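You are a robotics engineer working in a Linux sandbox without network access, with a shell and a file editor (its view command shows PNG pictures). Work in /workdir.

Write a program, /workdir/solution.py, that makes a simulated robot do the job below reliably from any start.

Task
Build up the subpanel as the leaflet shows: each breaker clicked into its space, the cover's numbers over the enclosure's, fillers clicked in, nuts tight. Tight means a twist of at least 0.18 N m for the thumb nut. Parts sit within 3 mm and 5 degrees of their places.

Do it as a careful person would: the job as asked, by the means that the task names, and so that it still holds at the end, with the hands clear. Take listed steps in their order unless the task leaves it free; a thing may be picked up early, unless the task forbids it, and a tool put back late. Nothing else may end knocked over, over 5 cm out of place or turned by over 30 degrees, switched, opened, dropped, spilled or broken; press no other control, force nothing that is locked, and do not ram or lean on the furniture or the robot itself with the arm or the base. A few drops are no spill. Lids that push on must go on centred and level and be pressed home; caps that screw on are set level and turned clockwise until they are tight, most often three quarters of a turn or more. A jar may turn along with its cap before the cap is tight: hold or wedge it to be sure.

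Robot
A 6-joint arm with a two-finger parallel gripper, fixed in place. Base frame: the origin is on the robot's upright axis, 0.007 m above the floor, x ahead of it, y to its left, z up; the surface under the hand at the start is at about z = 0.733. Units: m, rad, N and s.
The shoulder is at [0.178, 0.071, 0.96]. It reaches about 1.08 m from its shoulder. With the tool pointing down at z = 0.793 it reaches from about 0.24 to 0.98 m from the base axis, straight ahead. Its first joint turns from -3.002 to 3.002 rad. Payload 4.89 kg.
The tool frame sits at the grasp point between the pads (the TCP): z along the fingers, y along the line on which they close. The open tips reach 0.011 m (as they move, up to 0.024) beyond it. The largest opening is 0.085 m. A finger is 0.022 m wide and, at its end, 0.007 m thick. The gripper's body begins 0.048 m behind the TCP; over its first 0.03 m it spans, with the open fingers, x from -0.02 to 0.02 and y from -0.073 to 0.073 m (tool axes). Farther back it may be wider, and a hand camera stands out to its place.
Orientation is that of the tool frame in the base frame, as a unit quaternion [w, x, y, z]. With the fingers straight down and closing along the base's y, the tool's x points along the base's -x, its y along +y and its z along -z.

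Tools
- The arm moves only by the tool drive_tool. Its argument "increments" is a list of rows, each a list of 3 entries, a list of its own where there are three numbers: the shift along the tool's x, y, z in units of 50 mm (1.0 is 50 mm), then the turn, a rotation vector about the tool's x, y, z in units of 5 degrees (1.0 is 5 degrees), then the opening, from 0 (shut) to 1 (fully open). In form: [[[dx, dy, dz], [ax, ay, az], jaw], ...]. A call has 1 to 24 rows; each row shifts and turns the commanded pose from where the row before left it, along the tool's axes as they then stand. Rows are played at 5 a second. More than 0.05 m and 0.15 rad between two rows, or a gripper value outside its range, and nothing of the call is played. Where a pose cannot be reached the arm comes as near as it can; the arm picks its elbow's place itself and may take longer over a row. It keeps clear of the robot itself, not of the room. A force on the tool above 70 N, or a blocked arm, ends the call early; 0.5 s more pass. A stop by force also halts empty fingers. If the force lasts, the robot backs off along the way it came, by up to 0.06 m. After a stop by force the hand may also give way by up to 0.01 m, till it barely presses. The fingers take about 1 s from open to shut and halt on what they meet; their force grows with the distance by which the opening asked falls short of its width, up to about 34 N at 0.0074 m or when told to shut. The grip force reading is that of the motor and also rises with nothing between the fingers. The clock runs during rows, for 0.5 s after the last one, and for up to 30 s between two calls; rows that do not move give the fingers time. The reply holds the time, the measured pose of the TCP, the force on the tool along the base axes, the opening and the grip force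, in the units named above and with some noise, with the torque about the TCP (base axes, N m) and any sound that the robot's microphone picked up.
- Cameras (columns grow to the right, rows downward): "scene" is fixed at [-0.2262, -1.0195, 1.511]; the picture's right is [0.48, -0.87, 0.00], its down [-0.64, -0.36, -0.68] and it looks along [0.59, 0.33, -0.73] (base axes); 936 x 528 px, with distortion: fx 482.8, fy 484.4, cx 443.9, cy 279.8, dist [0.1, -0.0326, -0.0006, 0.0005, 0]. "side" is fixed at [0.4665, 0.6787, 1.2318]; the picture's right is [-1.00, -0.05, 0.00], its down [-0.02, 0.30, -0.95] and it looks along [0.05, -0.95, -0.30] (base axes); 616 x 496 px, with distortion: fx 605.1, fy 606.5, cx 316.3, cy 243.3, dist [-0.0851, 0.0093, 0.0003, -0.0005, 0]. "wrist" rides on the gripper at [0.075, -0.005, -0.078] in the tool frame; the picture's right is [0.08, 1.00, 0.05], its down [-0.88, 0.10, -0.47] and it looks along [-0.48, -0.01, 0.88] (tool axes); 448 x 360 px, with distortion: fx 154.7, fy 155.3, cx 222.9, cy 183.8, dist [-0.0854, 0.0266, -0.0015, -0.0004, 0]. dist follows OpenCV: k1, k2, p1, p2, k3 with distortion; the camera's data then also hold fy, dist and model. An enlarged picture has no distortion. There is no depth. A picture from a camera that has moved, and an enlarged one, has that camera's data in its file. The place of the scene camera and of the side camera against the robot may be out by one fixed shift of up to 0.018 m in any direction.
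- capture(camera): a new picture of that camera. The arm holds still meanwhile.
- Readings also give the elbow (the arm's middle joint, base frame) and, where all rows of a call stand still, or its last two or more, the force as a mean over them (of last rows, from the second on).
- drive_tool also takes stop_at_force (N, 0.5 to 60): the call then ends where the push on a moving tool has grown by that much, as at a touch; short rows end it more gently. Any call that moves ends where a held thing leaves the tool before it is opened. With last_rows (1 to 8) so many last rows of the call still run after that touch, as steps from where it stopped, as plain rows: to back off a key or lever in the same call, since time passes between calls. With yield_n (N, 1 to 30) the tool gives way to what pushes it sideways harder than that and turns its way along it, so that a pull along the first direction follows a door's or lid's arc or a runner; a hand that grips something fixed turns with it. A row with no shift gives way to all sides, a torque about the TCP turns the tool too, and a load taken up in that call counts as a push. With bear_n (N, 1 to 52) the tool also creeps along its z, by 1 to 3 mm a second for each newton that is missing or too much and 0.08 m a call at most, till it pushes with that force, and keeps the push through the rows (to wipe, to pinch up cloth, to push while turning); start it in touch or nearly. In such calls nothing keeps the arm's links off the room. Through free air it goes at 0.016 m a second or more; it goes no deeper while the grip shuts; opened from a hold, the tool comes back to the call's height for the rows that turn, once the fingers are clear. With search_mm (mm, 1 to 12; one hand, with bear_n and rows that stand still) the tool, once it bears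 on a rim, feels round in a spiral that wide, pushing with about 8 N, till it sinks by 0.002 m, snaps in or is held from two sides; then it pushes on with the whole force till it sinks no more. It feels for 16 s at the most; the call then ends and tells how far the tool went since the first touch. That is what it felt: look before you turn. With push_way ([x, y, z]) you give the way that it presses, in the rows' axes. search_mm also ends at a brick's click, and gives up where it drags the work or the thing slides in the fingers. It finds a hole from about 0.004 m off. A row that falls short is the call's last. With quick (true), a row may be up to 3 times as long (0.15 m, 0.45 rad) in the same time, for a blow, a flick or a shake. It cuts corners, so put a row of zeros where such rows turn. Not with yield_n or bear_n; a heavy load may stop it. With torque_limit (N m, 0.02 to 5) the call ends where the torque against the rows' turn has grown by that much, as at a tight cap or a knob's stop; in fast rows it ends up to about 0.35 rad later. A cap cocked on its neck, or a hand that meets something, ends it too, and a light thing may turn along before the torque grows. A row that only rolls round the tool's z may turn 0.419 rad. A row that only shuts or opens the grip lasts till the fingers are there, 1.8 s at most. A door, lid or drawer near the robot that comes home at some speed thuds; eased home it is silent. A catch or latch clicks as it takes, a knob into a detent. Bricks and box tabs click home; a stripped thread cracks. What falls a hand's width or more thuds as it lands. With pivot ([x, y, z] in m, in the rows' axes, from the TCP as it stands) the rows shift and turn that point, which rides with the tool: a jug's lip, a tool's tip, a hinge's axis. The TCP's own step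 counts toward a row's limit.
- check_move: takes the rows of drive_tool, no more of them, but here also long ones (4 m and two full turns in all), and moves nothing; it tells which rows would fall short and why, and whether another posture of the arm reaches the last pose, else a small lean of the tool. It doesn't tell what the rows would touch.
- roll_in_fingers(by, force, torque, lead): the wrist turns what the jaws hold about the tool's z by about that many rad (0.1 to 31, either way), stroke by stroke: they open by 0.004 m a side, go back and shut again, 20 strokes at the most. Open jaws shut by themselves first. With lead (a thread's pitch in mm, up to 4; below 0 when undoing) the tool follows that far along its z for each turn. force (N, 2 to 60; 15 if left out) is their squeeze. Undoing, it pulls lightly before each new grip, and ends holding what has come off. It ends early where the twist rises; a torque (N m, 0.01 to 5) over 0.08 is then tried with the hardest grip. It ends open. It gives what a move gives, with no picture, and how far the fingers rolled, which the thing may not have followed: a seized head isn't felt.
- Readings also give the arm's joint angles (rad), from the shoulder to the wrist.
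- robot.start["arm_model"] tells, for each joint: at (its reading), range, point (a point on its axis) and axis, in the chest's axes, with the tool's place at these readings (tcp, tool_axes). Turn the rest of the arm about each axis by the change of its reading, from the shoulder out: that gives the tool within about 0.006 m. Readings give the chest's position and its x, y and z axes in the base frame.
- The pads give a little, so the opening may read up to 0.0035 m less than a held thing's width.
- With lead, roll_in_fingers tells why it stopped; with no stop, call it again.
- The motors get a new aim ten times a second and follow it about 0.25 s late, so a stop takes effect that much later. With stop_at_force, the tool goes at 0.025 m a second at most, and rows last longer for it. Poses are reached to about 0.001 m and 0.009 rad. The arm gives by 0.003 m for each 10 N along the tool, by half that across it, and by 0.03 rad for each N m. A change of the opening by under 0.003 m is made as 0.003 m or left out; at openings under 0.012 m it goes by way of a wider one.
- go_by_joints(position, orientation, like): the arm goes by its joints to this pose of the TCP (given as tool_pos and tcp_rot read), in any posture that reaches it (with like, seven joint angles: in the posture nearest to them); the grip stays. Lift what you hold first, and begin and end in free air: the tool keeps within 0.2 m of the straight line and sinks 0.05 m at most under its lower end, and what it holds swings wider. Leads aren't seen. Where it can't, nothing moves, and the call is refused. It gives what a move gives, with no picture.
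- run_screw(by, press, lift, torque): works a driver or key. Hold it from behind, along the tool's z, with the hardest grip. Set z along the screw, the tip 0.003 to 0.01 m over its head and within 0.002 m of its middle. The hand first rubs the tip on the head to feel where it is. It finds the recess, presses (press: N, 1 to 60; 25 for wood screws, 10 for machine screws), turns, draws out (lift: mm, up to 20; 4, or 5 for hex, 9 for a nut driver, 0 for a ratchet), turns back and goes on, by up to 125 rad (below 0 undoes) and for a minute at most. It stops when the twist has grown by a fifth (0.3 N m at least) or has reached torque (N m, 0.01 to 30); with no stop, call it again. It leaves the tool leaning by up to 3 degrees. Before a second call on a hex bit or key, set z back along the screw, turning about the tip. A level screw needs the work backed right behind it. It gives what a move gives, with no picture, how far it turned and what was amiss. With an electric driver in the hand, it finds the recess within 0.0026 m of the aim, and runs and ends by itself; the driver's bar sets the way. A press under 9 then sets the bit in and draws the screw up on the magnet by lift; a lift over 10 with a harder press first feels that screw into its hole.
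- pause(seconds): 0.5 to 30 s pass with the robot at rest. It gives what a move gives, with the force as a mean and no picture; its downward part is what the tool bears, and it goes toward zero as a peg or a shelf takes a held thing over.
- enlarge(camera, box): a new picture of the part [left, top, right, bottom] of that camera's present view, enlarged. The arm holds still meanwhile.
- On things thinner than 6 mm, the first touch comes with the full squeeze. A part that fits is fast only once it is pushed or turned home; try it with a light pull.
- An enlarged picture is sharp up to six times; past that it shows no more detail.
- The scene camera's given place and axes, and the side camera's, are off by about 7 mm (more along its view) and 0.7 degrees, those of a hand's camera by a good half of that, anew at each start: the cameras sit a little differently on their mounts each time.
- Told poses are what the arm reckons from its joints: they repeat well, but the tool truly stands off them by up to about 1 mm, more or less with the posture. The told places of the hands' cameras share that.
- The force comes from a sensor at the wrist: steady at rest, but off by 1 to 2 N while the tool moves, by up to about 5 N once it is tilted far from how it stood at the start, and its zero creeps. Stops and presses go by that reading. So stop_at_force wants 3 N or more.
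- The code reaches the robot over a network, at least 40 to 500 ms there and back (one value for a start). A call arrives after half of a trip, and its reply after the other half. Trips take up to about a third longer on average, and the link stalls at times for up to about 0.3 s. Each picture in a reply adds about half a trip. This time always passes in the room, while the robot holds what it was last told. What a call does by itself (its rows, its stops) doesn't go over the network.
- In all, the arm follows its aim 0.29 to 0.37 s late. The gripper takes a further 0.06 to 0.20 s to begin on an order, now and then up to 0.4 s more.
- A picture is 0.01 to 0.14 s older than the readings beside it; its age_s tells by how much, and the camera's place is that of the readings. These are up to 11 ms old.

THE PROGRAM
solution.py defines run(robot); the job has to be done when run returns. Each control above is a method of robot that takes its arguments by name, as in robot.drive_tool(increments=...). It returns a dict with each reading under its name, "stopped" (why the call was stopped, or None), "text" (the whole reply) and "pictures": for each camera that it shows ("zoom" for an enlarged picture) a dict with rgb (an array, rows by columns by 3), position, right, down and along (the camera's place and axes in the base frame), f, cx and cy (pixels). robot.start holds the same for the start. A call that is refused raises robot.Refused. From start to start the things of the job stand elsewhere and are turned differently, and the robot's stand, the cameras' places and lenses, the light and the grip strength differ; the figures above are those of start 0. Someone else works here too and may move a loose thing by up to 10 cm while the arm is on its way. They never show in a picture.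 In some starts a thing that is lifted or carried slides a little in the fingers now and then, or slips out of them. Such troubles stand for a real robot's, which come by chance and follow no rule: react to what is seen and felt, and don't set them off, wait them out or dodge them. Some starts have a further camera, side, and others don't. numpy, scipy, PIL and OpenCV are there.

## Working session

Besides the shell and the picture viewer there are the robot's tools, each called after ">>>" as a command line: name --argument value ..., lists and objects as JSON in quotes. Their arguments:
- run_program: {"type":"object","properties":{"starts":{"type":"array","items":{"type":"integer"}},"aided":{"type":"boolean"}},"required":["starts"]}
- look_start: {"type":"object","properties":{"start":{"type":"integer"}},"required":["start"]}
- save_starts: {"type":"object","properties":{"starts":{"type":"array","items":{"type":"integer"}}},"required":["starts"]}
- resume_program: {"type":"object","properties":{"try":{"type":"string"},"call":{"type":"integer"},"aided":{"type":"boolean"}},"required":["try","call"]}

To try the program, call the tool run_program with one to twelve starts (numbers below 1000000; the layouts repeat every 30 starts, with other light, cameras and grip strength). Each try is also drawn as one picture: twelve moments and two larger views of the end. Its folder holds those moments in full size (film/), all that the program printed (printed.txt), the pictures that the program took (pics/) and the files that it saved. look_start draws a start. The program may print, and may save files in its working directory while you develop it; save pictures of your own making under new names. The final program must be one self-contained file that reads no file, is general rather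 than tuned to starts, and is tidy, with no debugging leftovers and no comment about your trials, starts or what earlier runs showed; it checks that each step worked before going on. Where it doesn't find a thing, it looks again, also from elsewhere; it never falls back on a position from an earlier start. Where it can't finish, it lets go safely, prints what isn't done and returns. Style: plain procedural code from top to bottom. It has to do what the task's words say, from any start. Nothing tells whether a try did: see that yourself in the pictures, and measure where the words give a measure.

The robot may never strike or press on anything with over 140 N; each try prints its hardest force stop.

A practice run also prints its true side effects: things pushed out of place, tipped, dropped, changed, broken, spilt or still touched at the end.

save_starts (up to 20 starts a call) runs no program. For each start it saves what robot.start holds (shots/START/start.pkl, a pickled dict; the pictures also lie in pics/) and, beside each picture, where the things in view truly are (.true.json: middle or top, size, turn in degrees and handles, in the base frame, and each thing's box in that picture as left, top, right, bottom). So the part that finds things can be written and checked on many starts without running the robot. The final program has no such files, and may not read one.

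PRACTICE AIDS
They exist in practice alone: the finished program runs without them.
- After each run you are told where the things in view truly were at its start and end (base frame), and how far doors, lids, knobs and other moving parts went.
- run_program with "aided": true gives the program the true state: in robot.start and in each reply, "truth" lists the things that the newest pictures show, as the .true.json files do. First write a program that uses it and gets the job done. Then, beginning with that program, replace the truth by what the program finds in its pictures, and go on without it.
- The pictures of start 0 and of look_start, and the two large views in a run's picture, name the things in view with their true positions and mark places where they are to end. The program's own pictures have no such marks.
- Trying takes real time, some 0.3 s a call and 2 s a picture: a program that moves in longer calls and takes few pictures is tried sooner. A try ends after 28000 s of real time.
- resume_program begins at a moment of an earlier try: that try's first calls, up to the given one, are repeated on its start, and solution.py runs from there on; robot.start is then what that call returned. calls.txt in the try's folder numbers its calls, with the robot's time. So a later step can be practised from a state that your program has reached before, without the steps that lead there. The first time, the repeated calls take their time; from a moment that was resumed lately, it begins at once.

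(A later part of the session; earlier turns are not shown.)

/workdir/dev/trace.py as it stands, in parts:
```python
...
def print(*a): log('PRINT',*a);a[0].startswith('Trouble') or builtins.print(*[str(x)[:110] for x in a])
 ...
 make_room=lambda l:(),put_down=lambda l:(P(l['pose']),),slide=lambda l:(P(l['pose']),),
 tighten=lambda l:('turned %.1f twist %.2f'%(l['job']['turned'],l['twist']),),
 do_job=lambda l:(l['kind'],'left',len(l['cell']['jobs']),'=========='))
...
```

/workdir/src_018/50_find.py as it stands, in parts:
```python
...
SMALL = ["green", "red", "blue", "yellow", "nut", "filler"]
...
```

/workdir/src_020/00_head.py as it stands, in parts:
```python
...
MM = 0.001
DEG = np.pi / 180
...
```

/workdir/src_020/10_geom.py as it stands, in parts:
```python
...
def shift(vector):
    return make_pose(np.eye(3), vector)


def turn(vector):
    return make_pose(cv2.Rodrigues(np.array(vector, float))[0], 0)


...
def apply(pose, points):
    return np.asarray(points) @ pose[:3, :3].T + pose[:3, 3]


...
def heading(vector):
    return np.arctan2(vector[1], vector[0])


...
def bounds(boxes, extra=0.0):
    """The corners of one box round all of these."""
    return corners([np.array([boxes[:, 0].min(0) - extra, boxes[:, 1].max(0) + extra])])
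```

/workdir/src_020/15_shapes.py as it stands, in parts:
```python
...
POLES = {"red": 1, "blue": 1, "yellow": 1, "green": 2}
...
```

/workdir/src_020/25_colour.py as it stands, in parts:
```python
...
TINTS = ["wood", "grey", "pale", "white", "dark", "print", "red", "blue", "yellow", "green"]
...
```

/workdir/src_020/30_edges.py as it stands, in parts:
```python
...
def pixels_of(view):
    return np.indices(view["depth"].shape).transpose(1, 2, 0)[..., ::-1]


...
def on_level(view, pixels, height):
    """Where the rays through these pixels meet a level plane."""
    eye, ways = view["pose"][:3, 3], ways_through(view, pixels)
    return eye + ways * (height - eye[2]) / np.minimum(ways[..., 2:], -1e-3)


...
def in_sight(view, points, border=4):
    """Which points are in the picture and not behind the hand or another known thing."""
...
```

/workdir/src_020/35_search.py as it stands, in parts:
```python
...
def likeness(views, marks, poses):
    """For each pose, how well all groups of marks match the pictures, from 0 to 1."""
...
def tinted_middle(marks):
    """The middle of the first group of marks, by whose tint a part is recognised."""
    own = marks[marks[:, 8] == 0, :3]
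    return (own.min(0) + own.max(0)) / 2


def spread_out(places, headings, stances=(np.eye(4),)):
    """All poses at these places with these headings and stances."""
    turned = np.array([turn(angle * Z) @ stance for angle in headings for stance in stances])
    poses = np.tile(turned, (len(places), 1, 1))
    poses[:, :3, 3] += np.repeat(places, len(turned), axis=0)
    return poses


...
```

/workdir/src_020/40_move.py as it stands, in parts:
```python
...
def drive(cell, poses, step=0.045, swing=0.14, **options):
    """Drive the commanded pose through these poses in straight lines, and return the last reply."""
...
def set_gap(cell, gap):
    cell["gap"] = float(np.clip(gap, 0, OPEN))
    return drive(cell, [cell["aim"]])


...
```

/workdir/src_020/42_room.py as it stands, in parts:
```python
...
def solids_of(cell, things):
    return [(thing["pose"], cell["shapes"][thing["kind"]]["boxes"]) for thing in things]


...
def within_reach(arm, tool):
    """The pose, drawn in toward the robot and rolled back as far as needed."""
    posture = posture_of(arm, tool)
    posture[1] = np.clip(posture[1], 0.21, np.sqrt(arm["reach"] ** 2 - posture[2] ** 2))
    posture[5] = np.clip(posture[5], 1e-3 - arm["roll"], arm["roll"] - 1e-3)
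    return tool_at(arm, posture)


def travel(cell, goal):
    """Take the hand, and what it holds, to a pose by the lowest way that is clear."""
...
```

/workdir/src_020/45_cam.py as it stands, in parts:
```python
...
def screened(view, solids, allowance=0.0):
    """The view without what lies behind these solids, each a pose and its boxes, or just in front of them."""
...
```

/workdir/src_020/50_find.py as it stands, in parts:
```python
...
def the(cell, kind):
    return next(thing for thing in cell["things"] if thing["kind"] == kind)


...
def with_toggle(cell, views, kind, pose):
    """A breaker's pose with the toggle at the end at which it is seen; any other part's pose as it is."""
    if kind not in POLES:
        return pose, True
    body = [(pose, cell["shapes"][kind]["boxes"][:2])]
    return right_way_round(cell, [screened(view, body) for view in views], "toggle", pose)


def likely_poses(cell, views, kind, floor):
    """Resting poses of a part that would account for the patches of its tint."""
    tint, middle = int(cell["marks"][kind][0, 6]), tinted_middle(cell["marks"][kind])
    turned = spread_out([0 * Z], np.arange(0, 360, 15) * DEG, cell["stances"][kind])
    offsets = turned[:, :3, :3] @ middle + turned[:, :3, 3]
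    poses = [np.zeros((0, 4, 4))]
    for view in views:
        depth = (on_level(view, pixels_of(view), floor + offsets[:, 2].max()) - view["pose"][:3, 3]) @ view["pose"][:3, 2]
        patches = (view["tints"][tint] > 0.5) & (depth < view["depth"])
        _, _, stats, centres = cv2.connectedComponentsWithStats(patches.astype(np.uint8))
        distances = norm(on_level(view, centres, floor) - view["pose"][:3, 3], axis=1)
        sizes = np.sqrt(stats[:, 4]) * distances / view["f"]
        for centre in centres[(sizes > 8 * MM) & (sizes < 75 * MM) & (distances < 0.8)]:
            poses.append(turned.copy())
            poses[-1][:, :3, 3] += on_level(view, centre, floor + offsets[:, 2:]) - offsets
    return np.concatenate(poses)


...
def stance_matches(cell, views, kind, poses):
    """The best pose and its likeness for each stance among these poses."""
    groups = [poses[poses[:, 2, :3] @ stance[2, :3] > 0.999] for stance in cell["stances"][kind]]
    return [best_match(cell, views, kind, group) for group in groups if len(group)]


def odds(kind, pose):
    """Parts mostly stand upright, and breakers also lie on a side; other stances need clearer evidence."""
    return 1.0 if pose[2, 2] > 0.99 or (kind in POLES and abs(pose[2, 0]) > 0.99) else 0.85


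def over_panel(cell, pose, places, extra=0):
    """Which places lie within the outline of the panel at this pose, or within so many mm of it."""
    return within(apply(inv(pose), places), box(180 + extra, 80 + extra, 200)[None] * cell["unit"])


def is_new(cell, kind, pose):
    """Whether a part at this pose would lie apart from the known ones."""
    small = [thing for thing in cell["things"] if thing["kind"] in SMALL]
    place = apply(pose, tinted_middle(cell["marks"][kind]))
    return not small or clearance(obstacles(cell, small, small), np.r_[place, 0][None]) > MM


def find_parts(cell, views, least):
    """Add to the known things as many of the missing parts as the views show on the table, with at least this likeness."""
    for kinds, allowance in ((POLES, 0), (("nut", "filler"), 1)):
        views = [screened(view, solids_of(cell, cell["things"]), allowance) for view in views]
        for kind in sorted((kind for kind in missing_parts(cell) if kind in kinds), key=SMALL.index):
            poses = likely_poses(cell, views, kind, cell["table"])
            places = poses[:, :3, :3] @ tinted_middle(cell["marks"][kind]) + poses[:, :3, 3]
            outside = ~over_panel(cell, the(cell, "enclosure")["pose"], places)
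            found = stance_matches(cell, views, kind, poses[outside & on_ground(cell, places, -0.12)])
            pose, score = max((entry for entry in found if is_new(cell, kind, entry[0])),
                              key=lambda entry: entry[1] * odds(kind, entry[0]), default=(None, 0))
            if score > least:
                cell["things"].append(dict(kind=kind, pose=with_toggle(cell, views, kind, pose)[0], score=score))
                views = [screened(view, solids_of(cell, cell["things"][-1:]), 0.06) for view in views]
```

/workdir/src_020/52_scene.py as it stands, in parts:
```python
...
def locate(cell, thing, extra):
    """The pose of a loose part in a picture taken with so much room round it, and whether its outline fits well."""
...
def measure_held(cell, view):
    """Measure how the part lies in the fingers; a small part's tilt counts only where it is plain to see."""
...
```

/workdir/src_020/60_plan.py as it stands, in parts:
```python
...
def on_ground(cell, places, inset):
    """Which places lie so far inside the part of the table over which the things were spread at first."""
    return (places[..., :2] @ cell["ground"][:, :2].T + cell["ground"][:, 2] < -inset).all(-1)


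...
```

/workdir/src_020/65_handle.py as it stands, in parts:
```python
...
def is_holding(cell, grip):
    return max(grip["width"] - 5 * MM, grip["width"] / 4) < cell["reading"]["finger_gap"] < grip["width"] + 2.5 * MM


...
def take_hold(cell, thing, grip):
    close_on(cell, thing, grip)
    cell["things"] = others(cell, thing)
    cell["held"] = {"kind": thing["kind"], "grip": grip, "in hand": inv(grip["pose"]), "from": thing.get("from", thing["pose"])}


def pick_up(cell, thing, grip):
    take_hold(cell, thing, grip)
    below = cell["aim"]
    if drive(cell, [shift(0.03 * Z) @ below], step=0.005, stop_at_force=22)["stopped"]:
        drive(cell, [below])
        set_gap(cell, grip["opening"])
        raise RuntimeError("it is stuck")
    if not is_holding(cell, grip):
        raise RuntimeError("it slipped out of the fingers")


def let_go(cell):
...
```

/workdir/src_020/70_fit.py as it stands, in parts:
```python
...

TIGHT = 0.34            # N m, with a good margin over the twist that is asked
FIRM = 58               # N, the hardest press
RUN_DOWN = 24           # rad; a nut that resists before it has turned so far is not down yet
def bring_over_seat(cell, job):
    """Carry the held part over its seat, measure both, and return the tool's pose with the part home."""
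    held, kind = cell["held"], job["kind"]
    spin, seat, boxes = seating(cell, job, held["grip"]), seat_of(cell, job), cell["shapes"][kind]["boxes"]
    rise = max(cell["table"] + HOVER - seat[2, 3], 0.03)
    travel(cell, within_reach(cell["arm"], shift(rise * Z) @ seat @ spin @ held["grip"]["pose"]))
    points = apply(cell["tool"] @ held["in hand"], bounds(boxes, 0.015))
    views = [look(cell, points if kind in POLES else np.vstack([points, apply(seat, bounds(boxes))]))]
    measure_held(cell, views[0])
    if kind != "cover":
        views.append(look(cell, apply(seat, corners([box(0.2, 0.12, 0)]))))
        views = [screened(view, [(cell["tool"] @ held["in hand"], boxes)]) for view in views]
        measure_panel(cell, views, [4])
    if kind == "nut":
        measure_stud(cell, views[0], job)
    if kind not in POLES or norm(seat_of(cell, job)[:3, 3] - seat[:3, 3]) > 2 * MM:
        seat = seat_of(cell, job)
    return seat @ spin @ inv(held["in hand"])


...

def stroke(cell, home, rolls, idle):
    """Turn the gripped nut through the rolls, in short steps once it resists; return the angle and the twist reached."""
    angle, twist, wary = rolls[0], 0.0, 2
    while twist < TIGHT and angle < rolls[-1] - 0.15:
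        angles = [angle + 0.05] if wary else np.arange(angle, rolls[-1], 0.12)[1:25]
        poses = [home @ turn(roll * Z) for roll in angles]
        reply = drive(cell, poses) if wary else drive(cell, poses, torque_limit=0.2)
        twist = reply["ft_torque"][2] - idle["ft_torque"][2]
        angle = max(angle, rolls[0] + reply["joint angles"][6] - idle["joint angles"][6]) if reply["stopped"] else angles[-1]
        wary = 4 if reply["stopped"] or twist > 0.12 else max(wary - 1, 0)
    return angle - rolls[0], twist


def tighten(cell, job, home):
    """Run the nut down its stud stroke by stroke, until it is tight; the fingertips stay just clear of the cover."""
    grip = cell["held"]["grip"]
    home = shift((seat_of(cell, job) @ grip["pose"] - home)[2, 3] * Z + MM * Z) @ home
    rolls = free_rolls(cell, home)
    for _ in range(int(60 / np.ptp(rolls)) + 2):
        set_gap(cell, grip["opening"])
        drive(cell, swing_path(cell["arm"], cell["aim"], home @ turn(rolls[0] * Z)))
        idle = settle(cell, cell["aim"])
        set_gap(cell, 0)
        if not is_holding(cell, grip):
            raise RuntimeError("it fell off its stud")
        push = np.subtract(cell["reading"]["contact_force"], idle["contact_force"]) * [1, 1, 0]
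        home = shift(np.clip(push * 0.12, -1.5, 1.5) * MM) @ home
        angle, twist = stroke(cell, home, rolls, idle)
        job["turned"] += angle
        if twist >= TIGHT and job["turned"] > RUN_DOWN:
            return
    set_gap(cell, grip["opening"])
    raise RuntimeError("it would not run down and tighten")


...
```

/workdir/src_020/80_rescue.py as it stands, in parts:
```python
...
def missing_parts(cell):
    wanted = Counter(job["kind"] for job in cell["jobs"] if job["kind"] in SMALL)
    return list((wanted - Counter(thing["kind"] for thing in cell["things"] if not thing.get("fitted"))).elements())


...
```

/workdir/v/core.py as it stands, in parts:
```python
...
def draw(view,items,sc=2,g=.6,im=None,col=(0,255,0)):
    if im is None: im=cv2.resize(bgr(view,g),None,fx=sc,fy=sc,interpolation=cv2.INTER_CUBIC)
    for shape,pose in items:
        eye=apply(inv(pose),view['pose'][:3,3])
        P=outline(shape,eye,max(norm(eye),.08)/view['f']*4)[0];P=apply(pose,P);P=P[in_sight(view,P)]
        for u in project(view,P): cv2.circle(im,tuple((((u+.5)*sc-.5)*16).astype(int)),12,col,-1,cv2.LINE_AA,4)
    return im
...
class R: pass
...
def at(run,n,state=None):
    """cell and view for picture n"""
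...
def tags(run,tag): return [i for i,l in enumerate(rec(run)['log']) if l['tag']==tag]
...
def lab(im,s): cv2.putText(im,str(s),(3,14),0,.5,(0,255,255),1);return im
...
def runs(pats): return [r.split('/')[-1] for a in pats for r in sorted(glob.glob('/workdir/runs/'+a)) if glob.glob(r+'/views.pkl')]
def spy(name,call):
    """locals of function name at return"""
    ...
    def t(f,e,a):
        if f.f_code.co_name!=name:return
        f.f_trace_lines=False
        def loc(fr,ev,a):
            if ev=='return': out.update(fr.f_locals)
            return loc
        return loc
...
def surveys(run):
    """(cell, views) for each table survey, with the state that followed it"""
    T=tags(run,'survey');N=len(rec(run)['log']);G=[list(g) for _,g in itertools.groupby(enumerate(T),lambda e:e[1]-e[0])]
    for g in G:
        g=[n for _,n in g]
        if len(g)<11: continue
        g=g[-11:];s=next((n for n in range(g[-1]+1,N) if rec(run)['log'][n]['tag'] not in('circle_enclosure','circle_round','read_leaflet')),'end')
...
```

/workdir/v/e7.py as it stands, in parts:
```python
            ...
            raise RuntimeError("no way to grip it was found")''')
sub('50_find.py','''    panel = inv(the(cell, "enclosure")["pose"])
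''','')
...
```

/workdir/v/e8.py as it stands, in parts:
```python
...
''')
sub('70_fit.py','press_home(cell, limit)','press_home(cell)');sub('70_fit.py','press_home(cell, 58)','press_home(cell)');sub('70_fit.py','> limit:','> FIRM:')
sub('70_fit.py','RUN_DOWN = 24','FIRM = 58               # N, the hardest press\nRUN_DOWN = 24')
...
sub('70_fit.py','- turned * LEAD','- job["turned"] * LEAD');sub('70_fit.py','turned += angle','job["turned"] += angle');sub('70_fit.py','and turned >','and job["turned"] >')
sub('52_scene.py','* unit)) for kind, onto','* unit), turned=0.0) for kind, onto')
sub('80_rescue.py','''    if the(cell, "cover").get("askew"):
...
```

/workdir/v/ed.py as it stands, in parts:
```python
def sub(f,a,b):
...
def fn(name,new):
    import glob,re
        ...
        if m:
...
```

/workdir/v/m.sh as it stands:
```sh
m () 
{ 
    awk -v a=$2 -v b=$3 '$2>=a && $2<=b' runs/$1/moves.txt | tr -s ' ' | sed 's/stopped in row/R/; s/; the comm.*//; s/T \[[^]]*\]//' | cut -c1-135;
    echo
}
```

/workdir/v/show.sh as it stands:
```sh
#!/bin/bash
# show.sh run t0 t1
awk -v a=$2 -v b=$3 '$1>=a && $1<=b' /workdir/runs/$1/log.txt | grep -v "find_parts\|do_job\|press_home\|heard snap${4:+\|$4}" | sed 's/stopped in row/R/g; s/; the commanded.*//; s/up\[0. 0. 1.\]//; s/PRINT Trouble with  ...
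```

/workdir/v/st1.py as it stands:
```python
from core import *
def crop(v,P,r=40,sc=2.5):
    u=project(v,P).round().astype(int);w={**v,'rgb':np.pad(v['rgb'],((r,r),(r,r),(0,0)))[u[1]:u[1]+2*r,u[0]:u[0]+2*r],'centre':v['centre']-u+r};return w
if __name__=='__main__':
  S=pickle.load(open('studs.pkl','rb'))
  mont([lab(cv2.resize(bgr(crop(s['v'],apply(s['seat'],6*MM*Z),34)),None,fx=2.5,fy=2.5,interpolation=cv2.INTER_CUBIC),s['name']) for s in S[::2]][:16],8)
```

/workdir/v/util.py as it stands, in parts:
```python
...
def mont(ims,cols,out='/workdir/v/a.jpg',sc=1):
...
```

View /workdir/v/a.jpg

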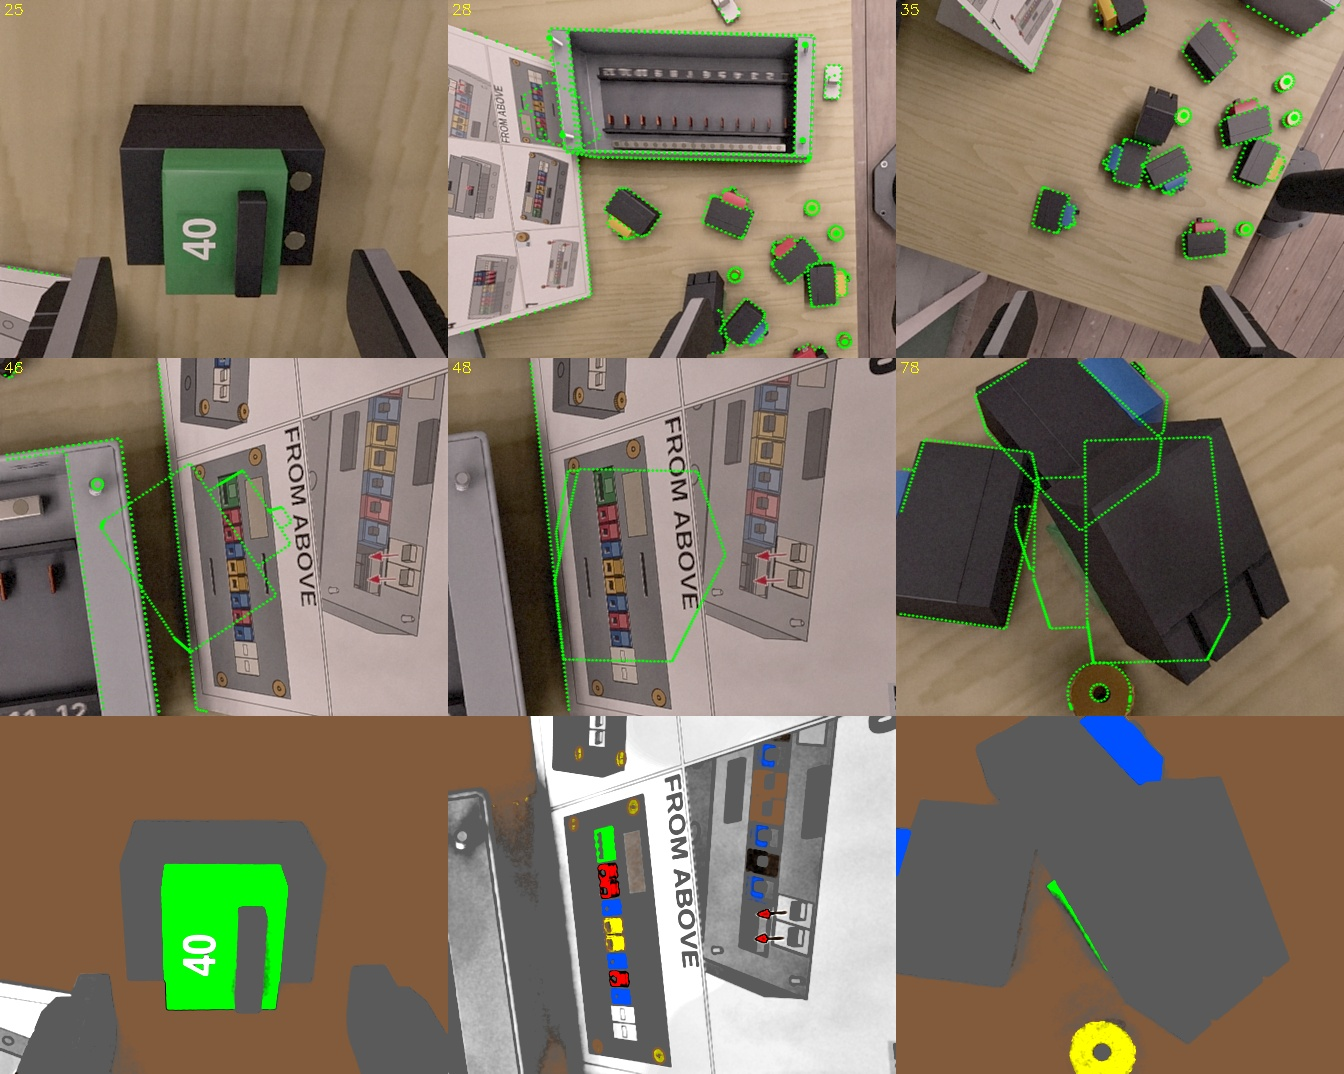

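```bash
cd /workdir && . v/m.sh; v/show.sh 023_start63 880 1180 | cut -c1-100 | awk '/touch_down/{printf "%s ", $4; next}{print}' | head -30; echo; grep "tighten\|do_job.*\(nut\|filler\)" runs/023_start63/log.txt | cut -c1-70; v/show.sh 023_start73 1040 1400 | cut -c1-100 | awk '/touch_down/{printf "%s ", $4; next}{print}' | head -24;  v/show.sh 023_start73 115 200
```

```text
 882 panel v73 cover sh 0.95 [803.8 -18.6 798.6] h-261.6 
 885 locate v74 filler 0.018 sh 0.89 sc 0.93 [-0.2 1.1 0. ] [0. 0. 0.6]
 896 close_on v74 filler [ 640.9 -211.2 740.2] h-109.1 w7 z[ 0. 0. -1.] gap 7.6
 902 held v75 sh 0.58 [0.7 0.3 0.8] [0. 0. 0.1] tilted 0.59 [-0.2 -0.8 -0. ]
 902 panel v76 cover sh 0.98 [804. -18.8 798.6] h-261.6 
6.5 11.0 0.2  933 panel v77 cover sh 0.98 [804.3 -18.3 798.6] h-261.7 
 936 locate v78 filler 0.018 sh 0.95 sc 0.92 [0. 1.1 0. ] [0. 0. 1.7]
 947 close_on v78 filler [532.3 -69.2 740.2] h-16.1 w7 z[ 0. 0. -1.] gap 7.6
 952 held v79 sh 0.70 [ 3.9 0.3 -0.2] [ 0.1 5.1 -0.4] tilted 0.70 [ 0.1 5.1 -0.4]
 952 panel v80 cover sh 0.97 [804.9 -18.3 798.6] h-261.7 
5.1 5.2 4.9 4.8 4.9 5.1 4.9 4.8 4.8 5.0 5.1 5.0 1.2  1027 !! filler: it would not go into its seat
-2.5  1042 put_down v80 [532.3 -69.2 740.2] h-16.1 
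 1084 panel v92 cover sh 0.97 [804.3 -17.8 798.6] h-261.7 
 1093 locate v93 filler 0.018 sh 0.94 sc 0.92 [0.5 1. 0. ] [0. 0. 0.9]
 1104 close_on v93 filler [533.3 -66.7 740.2] h-16.4 w7 z[ 0. 0. -1.] gap 7.6
 1109 held v94 sh 0.53 [ 2.3 0.4 -0.3] [ 0. 0. -0.2] tilted 0.68 [-0. 4.4 -0.3]
 1109 panel v95 cover sh 0.98 [805. -19. 798.6] h-261.7 
5.9 5.7 5.9 6.0 4.5 5.9 6.0 5.9 5.1 5.8 6.0 5.8 2.4  1178 panel v96 cover sh 0.99 [804.2 -17.9 798.6] h-261.7 
 1180 locate v97 nut 0.018 sh 0.86 sc 0.90 [-1.5 -2.1 0. ] [ 0. 0. 23.7]

  933 do_job v77 c535 filler left 5 ==========
 1027 do_job v80 c611 filler left 5 ==========
 1178 do_job v96 c716 filler left 4 ==========
 1542 tighten v99 c941 turned 44.5 twist 0.36
 1555 do_job v100 c947 nut left 3 ==========
 1815 tighten v103 c1075 turned 38.9 twist 0.36
 1828 do_job v104 c1081 nut left 2 ==========
 2411 tighten v107 c1548 turned 55.6 twist 0.36
 2424 do_job v108 c1554 nut left 1 ==========
 3037 tighten v111 c2046 turned 57.0 twist 0.34
 3042 do_job v112 c2051 nut left 0 ==========
 1047 panel v87 enclosure sh 0.89 [792.7 31.4 745.6] h-83.1 
 1050 locate v88 cover 0.018 sh 0.97 sc 0.91 [-0.4 -0.4 0. ] [0. 0. 0.1]
 1063 close_on v88 cover [ 920.3 -294.3 745.6] h14.3 w6 z[ 0. 0. -1.] gap 6.0
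 1069 held v89 sh 0.91 [-0.5 -0.1 -0.8] [-1. 0.1 -0.1] tilted 0.91 [-1. 0.1 -0.1]
1.2  1088 panel v90 cover sh 0.97 [793.1 31.3 805.8] h-83.0 
 1091 locate v91 filler 0.018 sh 0.89 sc 0.92 [-2. -0. 0.] [0. 0. 1.1]
 1102 close_on v91 filler [612.7 91.6 745.6] h-208.8 w7 z[ 0. 0. -1.] gap 8.0
 1108 held v92 sh 0.81 [ 0.5 -0. -0.7] [0. 0. 0.1] tilted 0.82 [-0.1 2.1 0.2]
 1108 panel v93 cover sh 0.98 [793.4 31.2 805.8] h-83.1 
1.3  1132 panel v94 cover sh 0.94 [793.6 30.5 805.8] h-82.9 
 1137 locate v95 filler 0.018 sh 0.74 sc 0.92 [-1.6 1.3 -0. ] [0. 0. 0.4]
 1149 close_on v95 filler [621.3 189.6 745.6] h-81.4 w7 z[ 0. 0. -1.] gap 7.6
 1155 held v96 sh 0.61 [2.6 0.1 0.3] [0. 0. 0.1] tilted 0.62 [-0.1 -3.5 -0. ]
 1155 panel v97 cover sh 0.97 [793.8 30.5 805.8] h-83.0 
4.7 4.8 5.0 4.6 4.9 4.7 4.8 4.7 4.9 3.7 4.7 4.9 4.8  1219 !! filler: it would not go into its seat
0.6  1235 put_down v97 [621.3 189.6 745.6] h-81.4 
 1284 panel v109 cover sh 0.98 [793.2 30.5 805.8] h-82.9 
 1291 locate v110 filler 0.018 sh 0.72 sc 0.92 [-1.4 1.1 0. ] [0. 0. 3.2]
 1302 close_on v110 filler [620.8 189.5 745.6] h-81.6 w7 z[ 0. 0. -1.] gap 8.0
 1308 held v111 sh 0.59 [1.8 0.2 0.3] [0. 0. 0.2] tilted 0.60 [-0.2 -2.9 0.2]
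 1308 panel v112 cover sh 0.97 [793.9 30.5 805.8] h-82.9 
4.6 3.9 4.7 4.6 4.6 4.2 4.0 4.6 4.6 1.1  1371 panel v113 cover sh 0.95 [793.8 30.4 805.8] h-82.9 
 1374 locate v114 nut 0.018 sh 0.78 sc 0.85 [-0.1 -1.4 0. ] [0. 0. 8.6]
 1385 close_on v114 nut [646.2 -11. 745.6] h-17.4 w24 z[ 0. 0. -1.] gap 23.7
 118 locate v23 green 0.018 sh 0.74 sc 0.78 [ 0. -0. 1.6] [ 0. -4.1 180. ]
 124 locate v24 green 0.018 sh 0.81 sc 0.85 [0. 0.2 1.2] [0.7 0. 0. ]
 137 close_on v24 green [858.4 278.1 769.7] h-186.6 up[1. 0. 0.] w70 z[-1. 0. -0.] gap 0.0
 137 !! green: the fingers missed it
 188 panel v36 enclosure sh 0.90 [792.3 31.6 745.6] h-83.0 
```

```bash
cd /workdir/v && export OMP_NUM_THREADS=1 && cat > t1.py <<'EOF'
from core import *
ims=[]
for run,n in (('023_start63',75),('023_start63',79),('023_start63',94),('023_start73',92),('023_start73',96),('023_start73',111)):
    c,v=at(run,n);h=c['held'];sh=c['shapes']['filler'];p0=c['tool']@h['in hand']
    measure_held(c,v)
    im=draw(v,[(sh,p0)],sc=1.2,g=1,col=(0,0,255));im=draw(v,[(sh,c['tool']@h['in hand'])],sc=1.2,im=im)
    ims.append(lab(im,n))
mont(ims,3)
EOF
python3 t1.py; cd ..; awk '$1>1100 && $1<1548 && ($3=="stroke"||$3=="set_gap")' runs/023_start63/moves.txt | tr -s ' ' | sed 's/\[ /[/g; s/ \]/]/g' | awk '{if($3=="set_gap"){if($16<25)printf "\n z%s Fz%s g%s: ",$6,$10,$16} else if(NR%3==0) printf "%d ",$14}'
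```

```text
 z830.3] Fz-0.4] g23.2: 6 
 z830.6] Fz-1.] g23.6: 2 
 z830.1] Fz-0.9] g22.8: 5 
 z829.6] Fz-0.9] g23.6: 5 
 z830.4] Fz-0.3] g22.8: 2 
 z830.6] Fz0.1] g23.6: 3 
 z830.5] Fz-0.7] g22.8: 2 19 27 18 11 -3 23 13 17 27 
 z830.6] Fz-1.1] g23.2: 9 33 20 10 19 25 19 3 33 18 12 16 26 18 6 23 19 14 7 29 21 9 20 26 18 3 28 22 17 16 28 20 7 29 22 15 7 
 z830.8] Fz-0.4] g23.6: 17 2 27 22 14 10 29 18 8 -2 20 12 18 22 15 4 31 20 7 25 25 17 5 30 21 11 15 30 17 6 27 24 15 11 31 21 
 z830.4] Fz-0.9] g23.2: 21 14 13 30 20 9 25 24 16 9 31 20 11 -3 22 14 13 29 16 11 26 23 14 9 32 18 9 19 28 15 5 30 21 9 18 22 
 z830.1] Fz-0.7] g22.8: 31 21 12 21 
```

View /workdir/v/a.jpg

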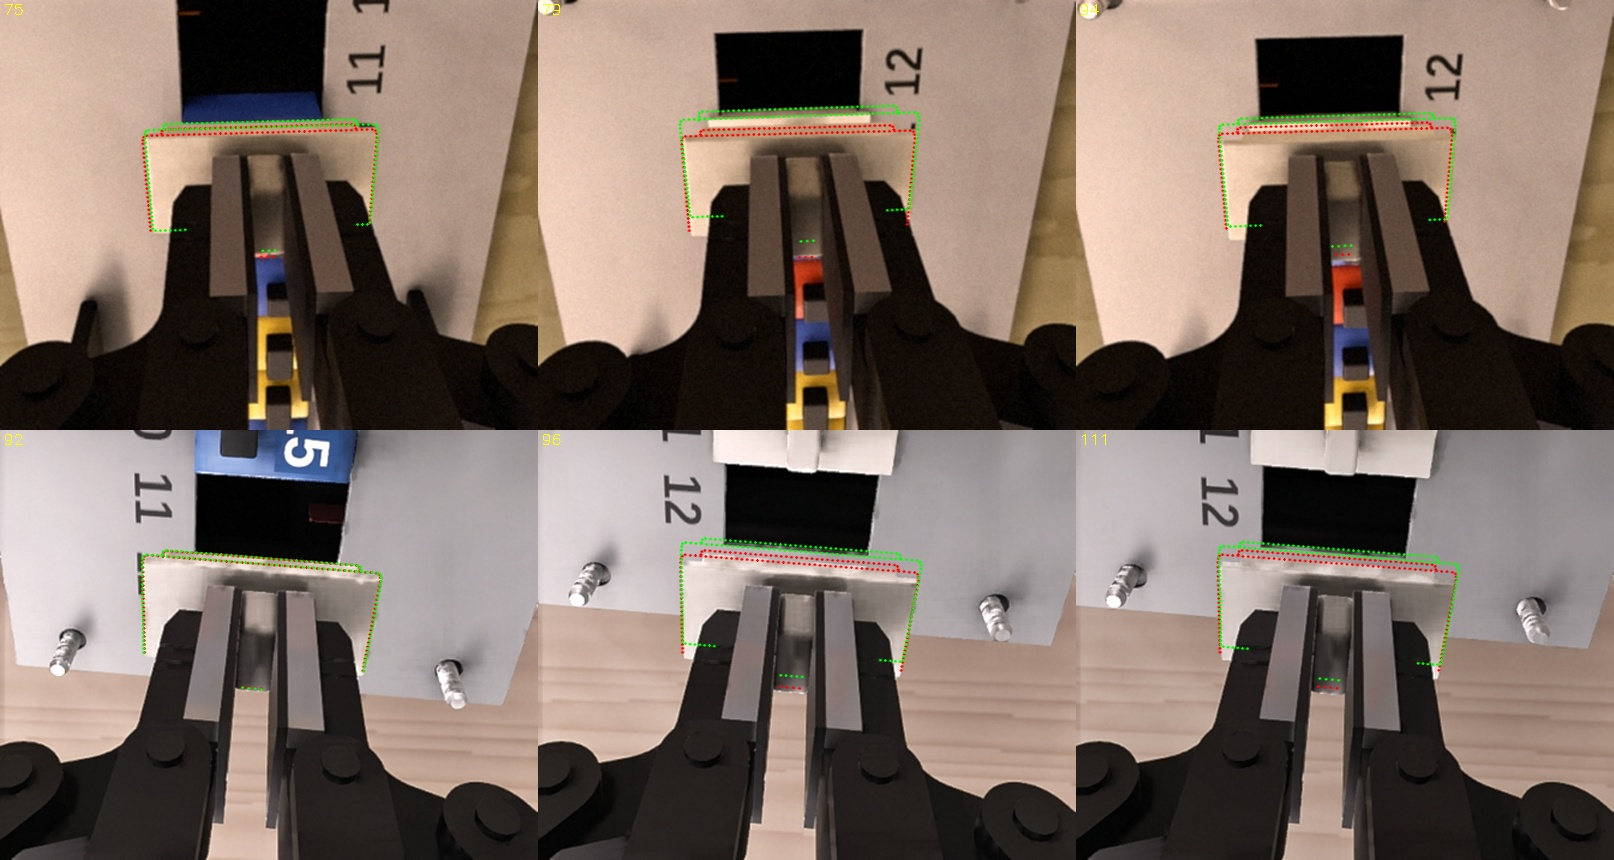

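```bash
cd /workdir && export OMP_NUM_THREADS=1 && cat > /tmp/e6.py <<'EOF'
import sys; sys.path.insert(0,'/workdir/v')
from ed import *
fn('pick_up','''
def pick_up(cell, thing, grip):
    take_hold(cell, thing, grip)
    below = cell["aim"]
    stopped = drive(cell, [shift(0.03 * Z) @ below], step=0.005, stop_at_force=22)["stopped"]
    if stopped and cell["reading"]["contact_force"][2] < -8:
        drive(cell, [below], step=0.004, stop_at_force=30)
    if stopped or not is_holding(cell, grip):
        set_gap(cell, grip["opening"])
        raise RuntimeError("it stuck, or slipped out of the fingers")
''')
sub('70_fit.py','''    travel(cell, within_reach(cell["arm"], shift(rise * Z) @ seat @ spin @ held["grip"]["pose"]))
''','''    ahead = shift(0.015 * X * (kind == "filler"))       # its white edge is then seen against the dark opening
    travel(cell, within_reach(cell["arm"], shift(rise * Z) @ seat @ spin @ held["grip"]["pose"] @ ahead))
''')
sub('70_fit.py','''TIGHT = 0.34            # N m, with a good margin over the twist that is asked
''','''SNUG, TIGHT = 0.2, 0.34  # N m, a little and well over the twist that is asked
''')
fn('stroke','''
def stroke(cell, home, rolls, idle):
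    """Turn the gripped nut through the rolls, in short steps once it resists; return the angle and whether it is tight.

    It also counts as tight when the pads slip round it again and again at more than the twist that is asked.
    """
    angle, slips, wary = rolls[0], 0, 2
    while angle < rolls[-1] - 0.15:
        angles = [angle + 0.05] if wary else np.arange(angle, rolls[-1], 0.12)[1:25]
        poses = [home @ turn(roll * Z) for roll in angles]
        reply = drive(cell, poses) if wary else drive(cell, poses, torque_limit=0.2)
        twist = reply["ft_torque"][2] - idle["ft_torque"][2]
        angle = max(angle, rolls[0] + reply["joint angles"][6] - idle["joint angles"][6]) if reply["stopped"] else angles[-1]
        wary = 4 if reply["stopped"] or twist > 0.12 else max(wary - 1, 0)
        slips += twist > SNUG
        if twist > TIGHT or slips > 15:
            return angle - rolls[0], True
    return angle - rolls[0], False
''')
sub('70_fit.py','''        angle, twist = stroke(cell, home, rolls, idle)''','''        angle, tight = stroke(cell, home, rolls, idle)''')
sub('70_fit.py','''if twist >= TIGHT and job["turned"]''','''if tight and job["turned"]''')
fn('likely_poses','''
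def likely_poses(cell, views, kind):
    """Resting poses of a part that would account for the patches of its tint; a breaker on its head shows dark ones."""
    marks, turned = cell["marks"][kind], spread_out([0 * Z], np.arange(0, 360, 15) * DEG, cell["stances"][kind])
    poses = poses_on_patches(views, int(marks[0, 6]), turned, tinted_middle(marks), cell["table"])
    if kind in POLES:
        body = cell["shapes"][kind]["boxes"][0].mean(0)
        poses += poses_on_patches(views, TINTS.index("dark"), turned[turned[:, 2, 2] < -0.5], body, cell["table"])
    return np.reshape(poses, (-1, 4, 4))
''')
sub('50_find.py','''def likely_poses(''','''def poses_on_patches(views, tint, turned, middle, floor):
    """For each patch of a tint, these resting poses moved so that the middle given is seen in the patch's centre."""
    offsets, poses = turned[:, :3, :3] @ middle + turned[:, :3, 3], []
    for view in views:
        depth = (on_level(view, pixels_of(view), floor + offsets[:, 2].max()) - view["pose"][:3, 3]) @ view["pose"][:3, 2]
        patches = (view["tints"][tint] > 0.5) & (depth < view["depth"])
        _, _, stats, centres = cv2.connectedComponentsWithStats(patches.astype(np.uint8))
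        distances = norm(on_level(view, centres, floor) - view["pose"][:3, 3], axis=1)
        sizes = np.sqrt(stats[:, 4]) * distances / view["f"]
        for centre in centres[(sizes > 8 * MM) & (sizes < 0.11) & (distances < 0.8)]:
            poses.append(turned.copy())
            poses[-1][:, :3, 3] += on_level(view, centre, floor + offsets[:, 2:]) - offsets
    return poses


def likely_poses(''')
sub('52_scene.py','likely_poses(cell, views, kind, cell["table"])','likely_poses(cell, views, kind)')
fn('find_parts','''
def find_parts(cell, views, least):
    """Add to the known things as many of the missing parts as the views show on the table, with at least this likeness."""
    views = [screened(view, solids_of(cell, cell["things"]), 1) for view in views]
    for kind in sorted(missing_parts(cell), key=SMALL.index):
        poses = likely_poses(cell, views, kind)
        places = poses[:, :3, :3] @ tinted_middle(cell["marks"][kind]) + poses[:, :3, 3]
        outside = ~over_panel(cell, the(cell, "enclosure")["pose"], places)
        found = stance_matches(cell, views, kind, poses[outside & on_ground(cell, places, -0.12)])
        pose, score = max((entry for entry in found if is_new(cell, kind, entry[0])),
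                          key=lambda entry: entry[1] * odds(kind, entry[0]), default=(None, 0))
        if score > least:
            cell["things"].append(dict(kind=kind, pose=with_toggle(cell, views, kind, pose)[0], score=score))
            views = [screened(view, solids_of(cell, cell["things"][-1:]), 1) for view in views]
''')
EOF
python3 /tmp/e6.py; sed -i "s/'turned %.1f twist %.2f'%(l\['job'\]\['turned'\],l\['twist'\])/'turned %.1f twist %.2f'%(l['job']['turned'],l['cell']['reading']['ft_torque'][2])/" dev/trace.py; cd v; cat > fp.py <<'EOF'
"""find_parts on all recorded surveys against what the run had"""
from core import *
import time
def mid(c,t): return apply(t['pose'],bounds(c['shapes'][t['kind']]['boxes']).mean(0))
for run in runs(sys.argv[1:]):
    o=[]
    for i,(cell,V) in enumerate(surveys(run)):
        if not cell['jobs'] or i>3: continue
        old=[t for t in cell['things'] if t['kind'] in SMALL and not t.get('fitted')];cell['things']=[t for t in cell['things'] if not any(t is x for x in old)];n=len(cell['things'])
        t0=time.time();find_parts(cell,V,.7);find_parts(cell,V,.42);new=cell['things'][n:]
        d=[min([norm(mid(cell,t)-mid(cell,x))*1e3 for x in old if x['kind']==t['kind']]+[999]) for t in new]
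        o.append('%.2f/%.0fs%s%s'%(min(t['score'] for t in new),time.time()-t0,''.join(' %s%.2f:%.0f'%(t['kind'][0],t['score'],x) for t,x in zip(new,d) if x>4),missing_parts(cell) or ''))
    print(run[9:],' | '.join(o),flush=True)
EOF
(python3 fp.py '023_start6[0-5]' '019_start2[04568]' > /tmp/a.txt 2>&1 & python3 fp.py '023_start6[6-9]' '023_start7*' '018_start1[24679]' > /tmp/b.txt 2>&1; wait); cat /tmp/a.txt /tmp/b.txt
```

```text
Traceback (most recent call last):
  File "/workdir/v/fp.py", line 10, in <module>
    t0=time.time();find_parts(cell,V,.7);find_parts(cell,V,.42);new=cell['things'][n:]
                   ~~~~~~~~~~^^^^^^^^^^^
  File "<string>", line 1000, in find_parts
  File "<string>", line 966, in likely_poses
ValueError: setting an array element with a sequence. The requested array has an inhomogeneous shape after 1 dimensions. The detected shape was (120,) + inhomogeneous part.
Traceback (most recent call last):
  File "/workdir/v/fp.py", line 10, in <module>
    t0=time.time();find_parts(cell,V,.7);find_parts(cell,V,.42);new=cell['things'][n:]
                   ~~~~~~~~~~^^^^^^^^^^^
  File "<string>", line 1000, in find_parts
  File "<string>", line 966, in likely_poses
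ValueError: setting an array element with a sequence. The requested array has an inhomogeneous shape after 1 dimensions. The detected shape was (222,) + inhomogeneous part.
```

```bash
cd /workdir && export OMP_NUM_THREADS=1 && sed -i 's/return np.reshape(poses, (-1, 4, 4))/return np.concatenate(poses + [np.zeros((0, 4, 4))])/' src/50_find.py; cd v; (timeout 550 python3 fp.py '023_start6[0-5]' '019_start2[0468]' > /tmp/a.txt 2>&1 & timeout 550 python3 fp.py '023_start6[6-9]' '023_start7*' > /tmp/b.txt 2>&1; wait); cat /tmp/a.txt /tmp/b.txt
```

```text
60 0.67/17s r0.67:46 | 0.67/10s b0.88:999 b0.87:999 n0.93:999 n0.84:999 n0.83:999 n0.83:999 f0.92:999 f0.91:999 r0.67:999 | 0.78/5s n0.93:999 n0.84:999 n0.83:999 n0.78:999 f0.91:999 f0.90:999
61 0.77/18s | 0.61/19s r0.83:999 r0.81:999 r0.79:999 b0.89:999 b0.87:999 b0.86:999 y0.88:999 y0.86:999 n0.85:999 n0.85:999 n0.82:999 n0.81:999 f0.91:999 f0.90:999 g0.61:999 | 0.51/20s r0.85:999 r0.84:999 r0.82:999 b0.88:999 b0.88:999 b0.87:999 y0.88:999 y0.87:999 n0.87:999 n0.85:999 n0.82:999 n0.82:999 f0.92:999 g0.51:999 f0.65:999 | 0.47/20s r0.83:999 r0.82:999 r0.81:999 b0.89:999 b0.88:999 b0.87:999 y0.87:999 y0.86:999 n0.88:999 n0.83:999 n0.80:999 n0.77:999 f0.92:999 g0.47:999 f0.65:999
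62 0.66/18s
63 0.69/18s | 0.79/4s n0.92:999 n0.91:999 n0.90:999 n0.79:999 f0.92:999
64 0.79/18s | 0.80/16s r0.84:999 r0.82:999 r0.80:999 b0.89:999 b0.86:999 b0.84:999 y0.89:999 y0.88:999 n0.93:999 n0.86:999 n0.84:999 n0.83:999 f0.93:999 f0.82:999
65 0.60/19s
20 0.74/18s | 0.73/19s g0.73:999 r0.87:999 r0.86:999 r0.74:999 b0.89:999 b0.87:999 b0.87:999 y0.89:999 y0.85:999 n0.93:999 n0.92:999 n0.92:999 n0.92:999 f0.91:999 f0.91:999 | 0.82/14s r0.85:999 b0.88:999 b0.87:999 b0.82:999 y0.89:999 y0.85:999 n0.93:999 n0.93:999 n0.92:999 n0.92:999 f0.91:999 f0.91:999 | 0.73/5s n0.93:999 n0.93:999 n0.92:999 n0.92:999 f0.91:999 f0.73:999
24 0.70/19s
26 0.70/18s
28 0.76/18s | 0.78/12s r0.82:999 b0.84:999 b0.82:999 y0.85:999 y0.84:999 n0.93:999 n0.89:999 n0.81:999 n0.78:999 f0.92:999 f0.90:999 | 0.62/9s b0.82:999 n0.93:999 n0.89:999 n0.82:999 n0.80:999 f0.93:999 f0.90:999 r0.62:999 | 0.79/4s n0.93:999 n0.88:999 n0.82:999 n0.79:999 f0.90:999
66 0.77/17s
68 0.71/16s | 0.71/16s g0.71:999 r0.83:999 r0.81:999 r0.79:999 b0.85:999 b0.84:999 b0.83:999 y0.86:999 y0.85:999 n0.79:999 n0.77:999 n0.77:999 n0.72:999 f0.93:999 f0.92:999 | 0.72/6s b0.76:999 n0.79:999 n0.77:999 n0.76:999 n0.72:999 f0.93:999 f0.92:999 | 0.74/6s b0.74:999 n0.87:999 n0.80:999 n0.80:999 n0.75:999 f0.92:999 f0.91:999
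69 0.76/17s
70 0.77/16s | 0.76/13s r0.82:999 b0.86:999 b0.83:999 b0.76:999 y0.86:999 y0.85:999 n0.92:999 n0.91:999 n0.90:999 n0.87:999 f0.91:999 f0.91:999 | 0.88/5s n0.91:999 n0.91:999 n0.89:999 n0.88:999 f0.91:999 f0.91:999
71 0.79/17s | 0.79/15s r0.81:999 r0.79:999 b0.88:999 b0.88:999 b0.86:999 y0.88:999 y0.84:999 n0.92:999 n0.91:999 n0.90:999 n0.90:999 f0.94:999 f0.93:999 | 0.79/12s r0.79:999 b0.88:999 b0.86:999 y0.89:999 y0.84:999 n0.92:999 n0.91:999 n0.91:999 n0.90:999 f0.94:999 f0.93:999 | 0.89/1s n0.89:999
73 0.78/17s | 0.79/17s g0.82:999 r0.85:999 r0.83:999 r0.82:999 b0.87:999 b0.86:999 b0.82:999 y0.86:999 y0.84:999 n0.85:999 n0.85:999 n0.82:999 n0.79:999 f0.94:999 f0.93:999 | 0.76/4s n0.85:999 n0.85:999 n0.81:999 n0.76:999 f0.94:999
```

```bash
cd /workdir/v && export OMP_NUM_THREADS=1 && cat > t1.py <<'EOF'
from core import *
from st1 import crop
run='023_start61';ims=[]
for i,(cell,V) in enumerate(surveys(run)):
    if i not in(1,2,3,4): continue
    cell['things']=[t for t in cell['things'] if t['kind'] not in SMALL]
    find_parts(cell,V,.7);l=spy('find_parts',lambda:find_parts(cell,V,.42));g=the(cell,'green');sh=cell['shapes']['green']
    print(i,'%.2f'%g['score'],apply(g['pose'],bounds(sh['boxes']).mean(0))*1e3,g['pose'][2,:3],heading(g['pose'][:3,0])/DEG)
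    c=np.array([.783,.053,.775])
    for v in [v for v in V if in_sight(v,c[None],35)[0]][-4:]:
        w=crop(v,c,45);w['tone']=w['rgb'];ims.append(cv2.resize(draw(w,[(sh,g['pose'])],2.5,.6),(225,225)))
    while len(ims)%4: ims.append(ims[-1]*0)
for n in tags(run,'locate')[6::3]:
    c,v=at(run,n);import core;core.look=lambda *a:v;t=the(c,'green');l=spy('locate',lambda:locate(c,t,.018))
    print(n,l['ret'][1],l['pose'][2,:3],[('%.2f %.2f'%f[1:3]) for f in l['found']]);ims.append(cv2.resize(draw(v,[(sh,l['pose'])],1),(280,225)))
mont(ims,6)
print([s[2,:3] for s in c['stances']['green']])
EOF
python3 t1.py
```

```text
1 0.61 [787.56  60.18 776.22] [ 0.   -0.75 -0.66] 9.01585590462555
2 0.51 [772.91  60.67 766.98] [-1. -0.  0.] 109.2650024085464
3 0.47 [774.85  65.02 766.98] [-1. -0.  0.] 83.67519840624882
4 0.54 [789.3   60.01 776.22] [ 0.   -0.75 -0.66] -0.8230304176188343
78 False [-1. -0.  0.] ['0.16 0.41', '0.08 0.20', '0.12 0.38', '0.19 0.34', '0.16 0.35', '0.13 0.42', '0.12 0.27', '0.09 0.30', '0.12 0.49']
109 False [ 0.   -0.31 -0.95] ['0.14 0.35']
148 False [ 0.   -0.31 -0.95] ['0.23 0.32']
195 False [1. 0. 0.] ['0.16 0.33', '0.11 0.25', '0.29 0.27', '0.20 0.31', '0.27 0.27', '0.26 0.48', '0.21 0.49', '0.20 0.49', '0.24 0.33']
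242 False [ 0.   -0.75 -0.66] ['0.30 0.37', '0.36 0.36', '0.33 0.24', '0.37 0.22', '0.66 0.29', '0.50 0.32', '0.57 0.39', '0.34 0.35', '0.34 0.39']
[array([0., 0., 1.]), array([1., 0., 0.]), array([0., 1., 0.]), array([ 0., -1.,  0.]), array([-1.,  0.,  0.]), array([ 0.  ,  0.75, -0.66]), array([ 0.  , -0.75, -0.66]), array([ 0.  , -0.31, -0.95])]
```

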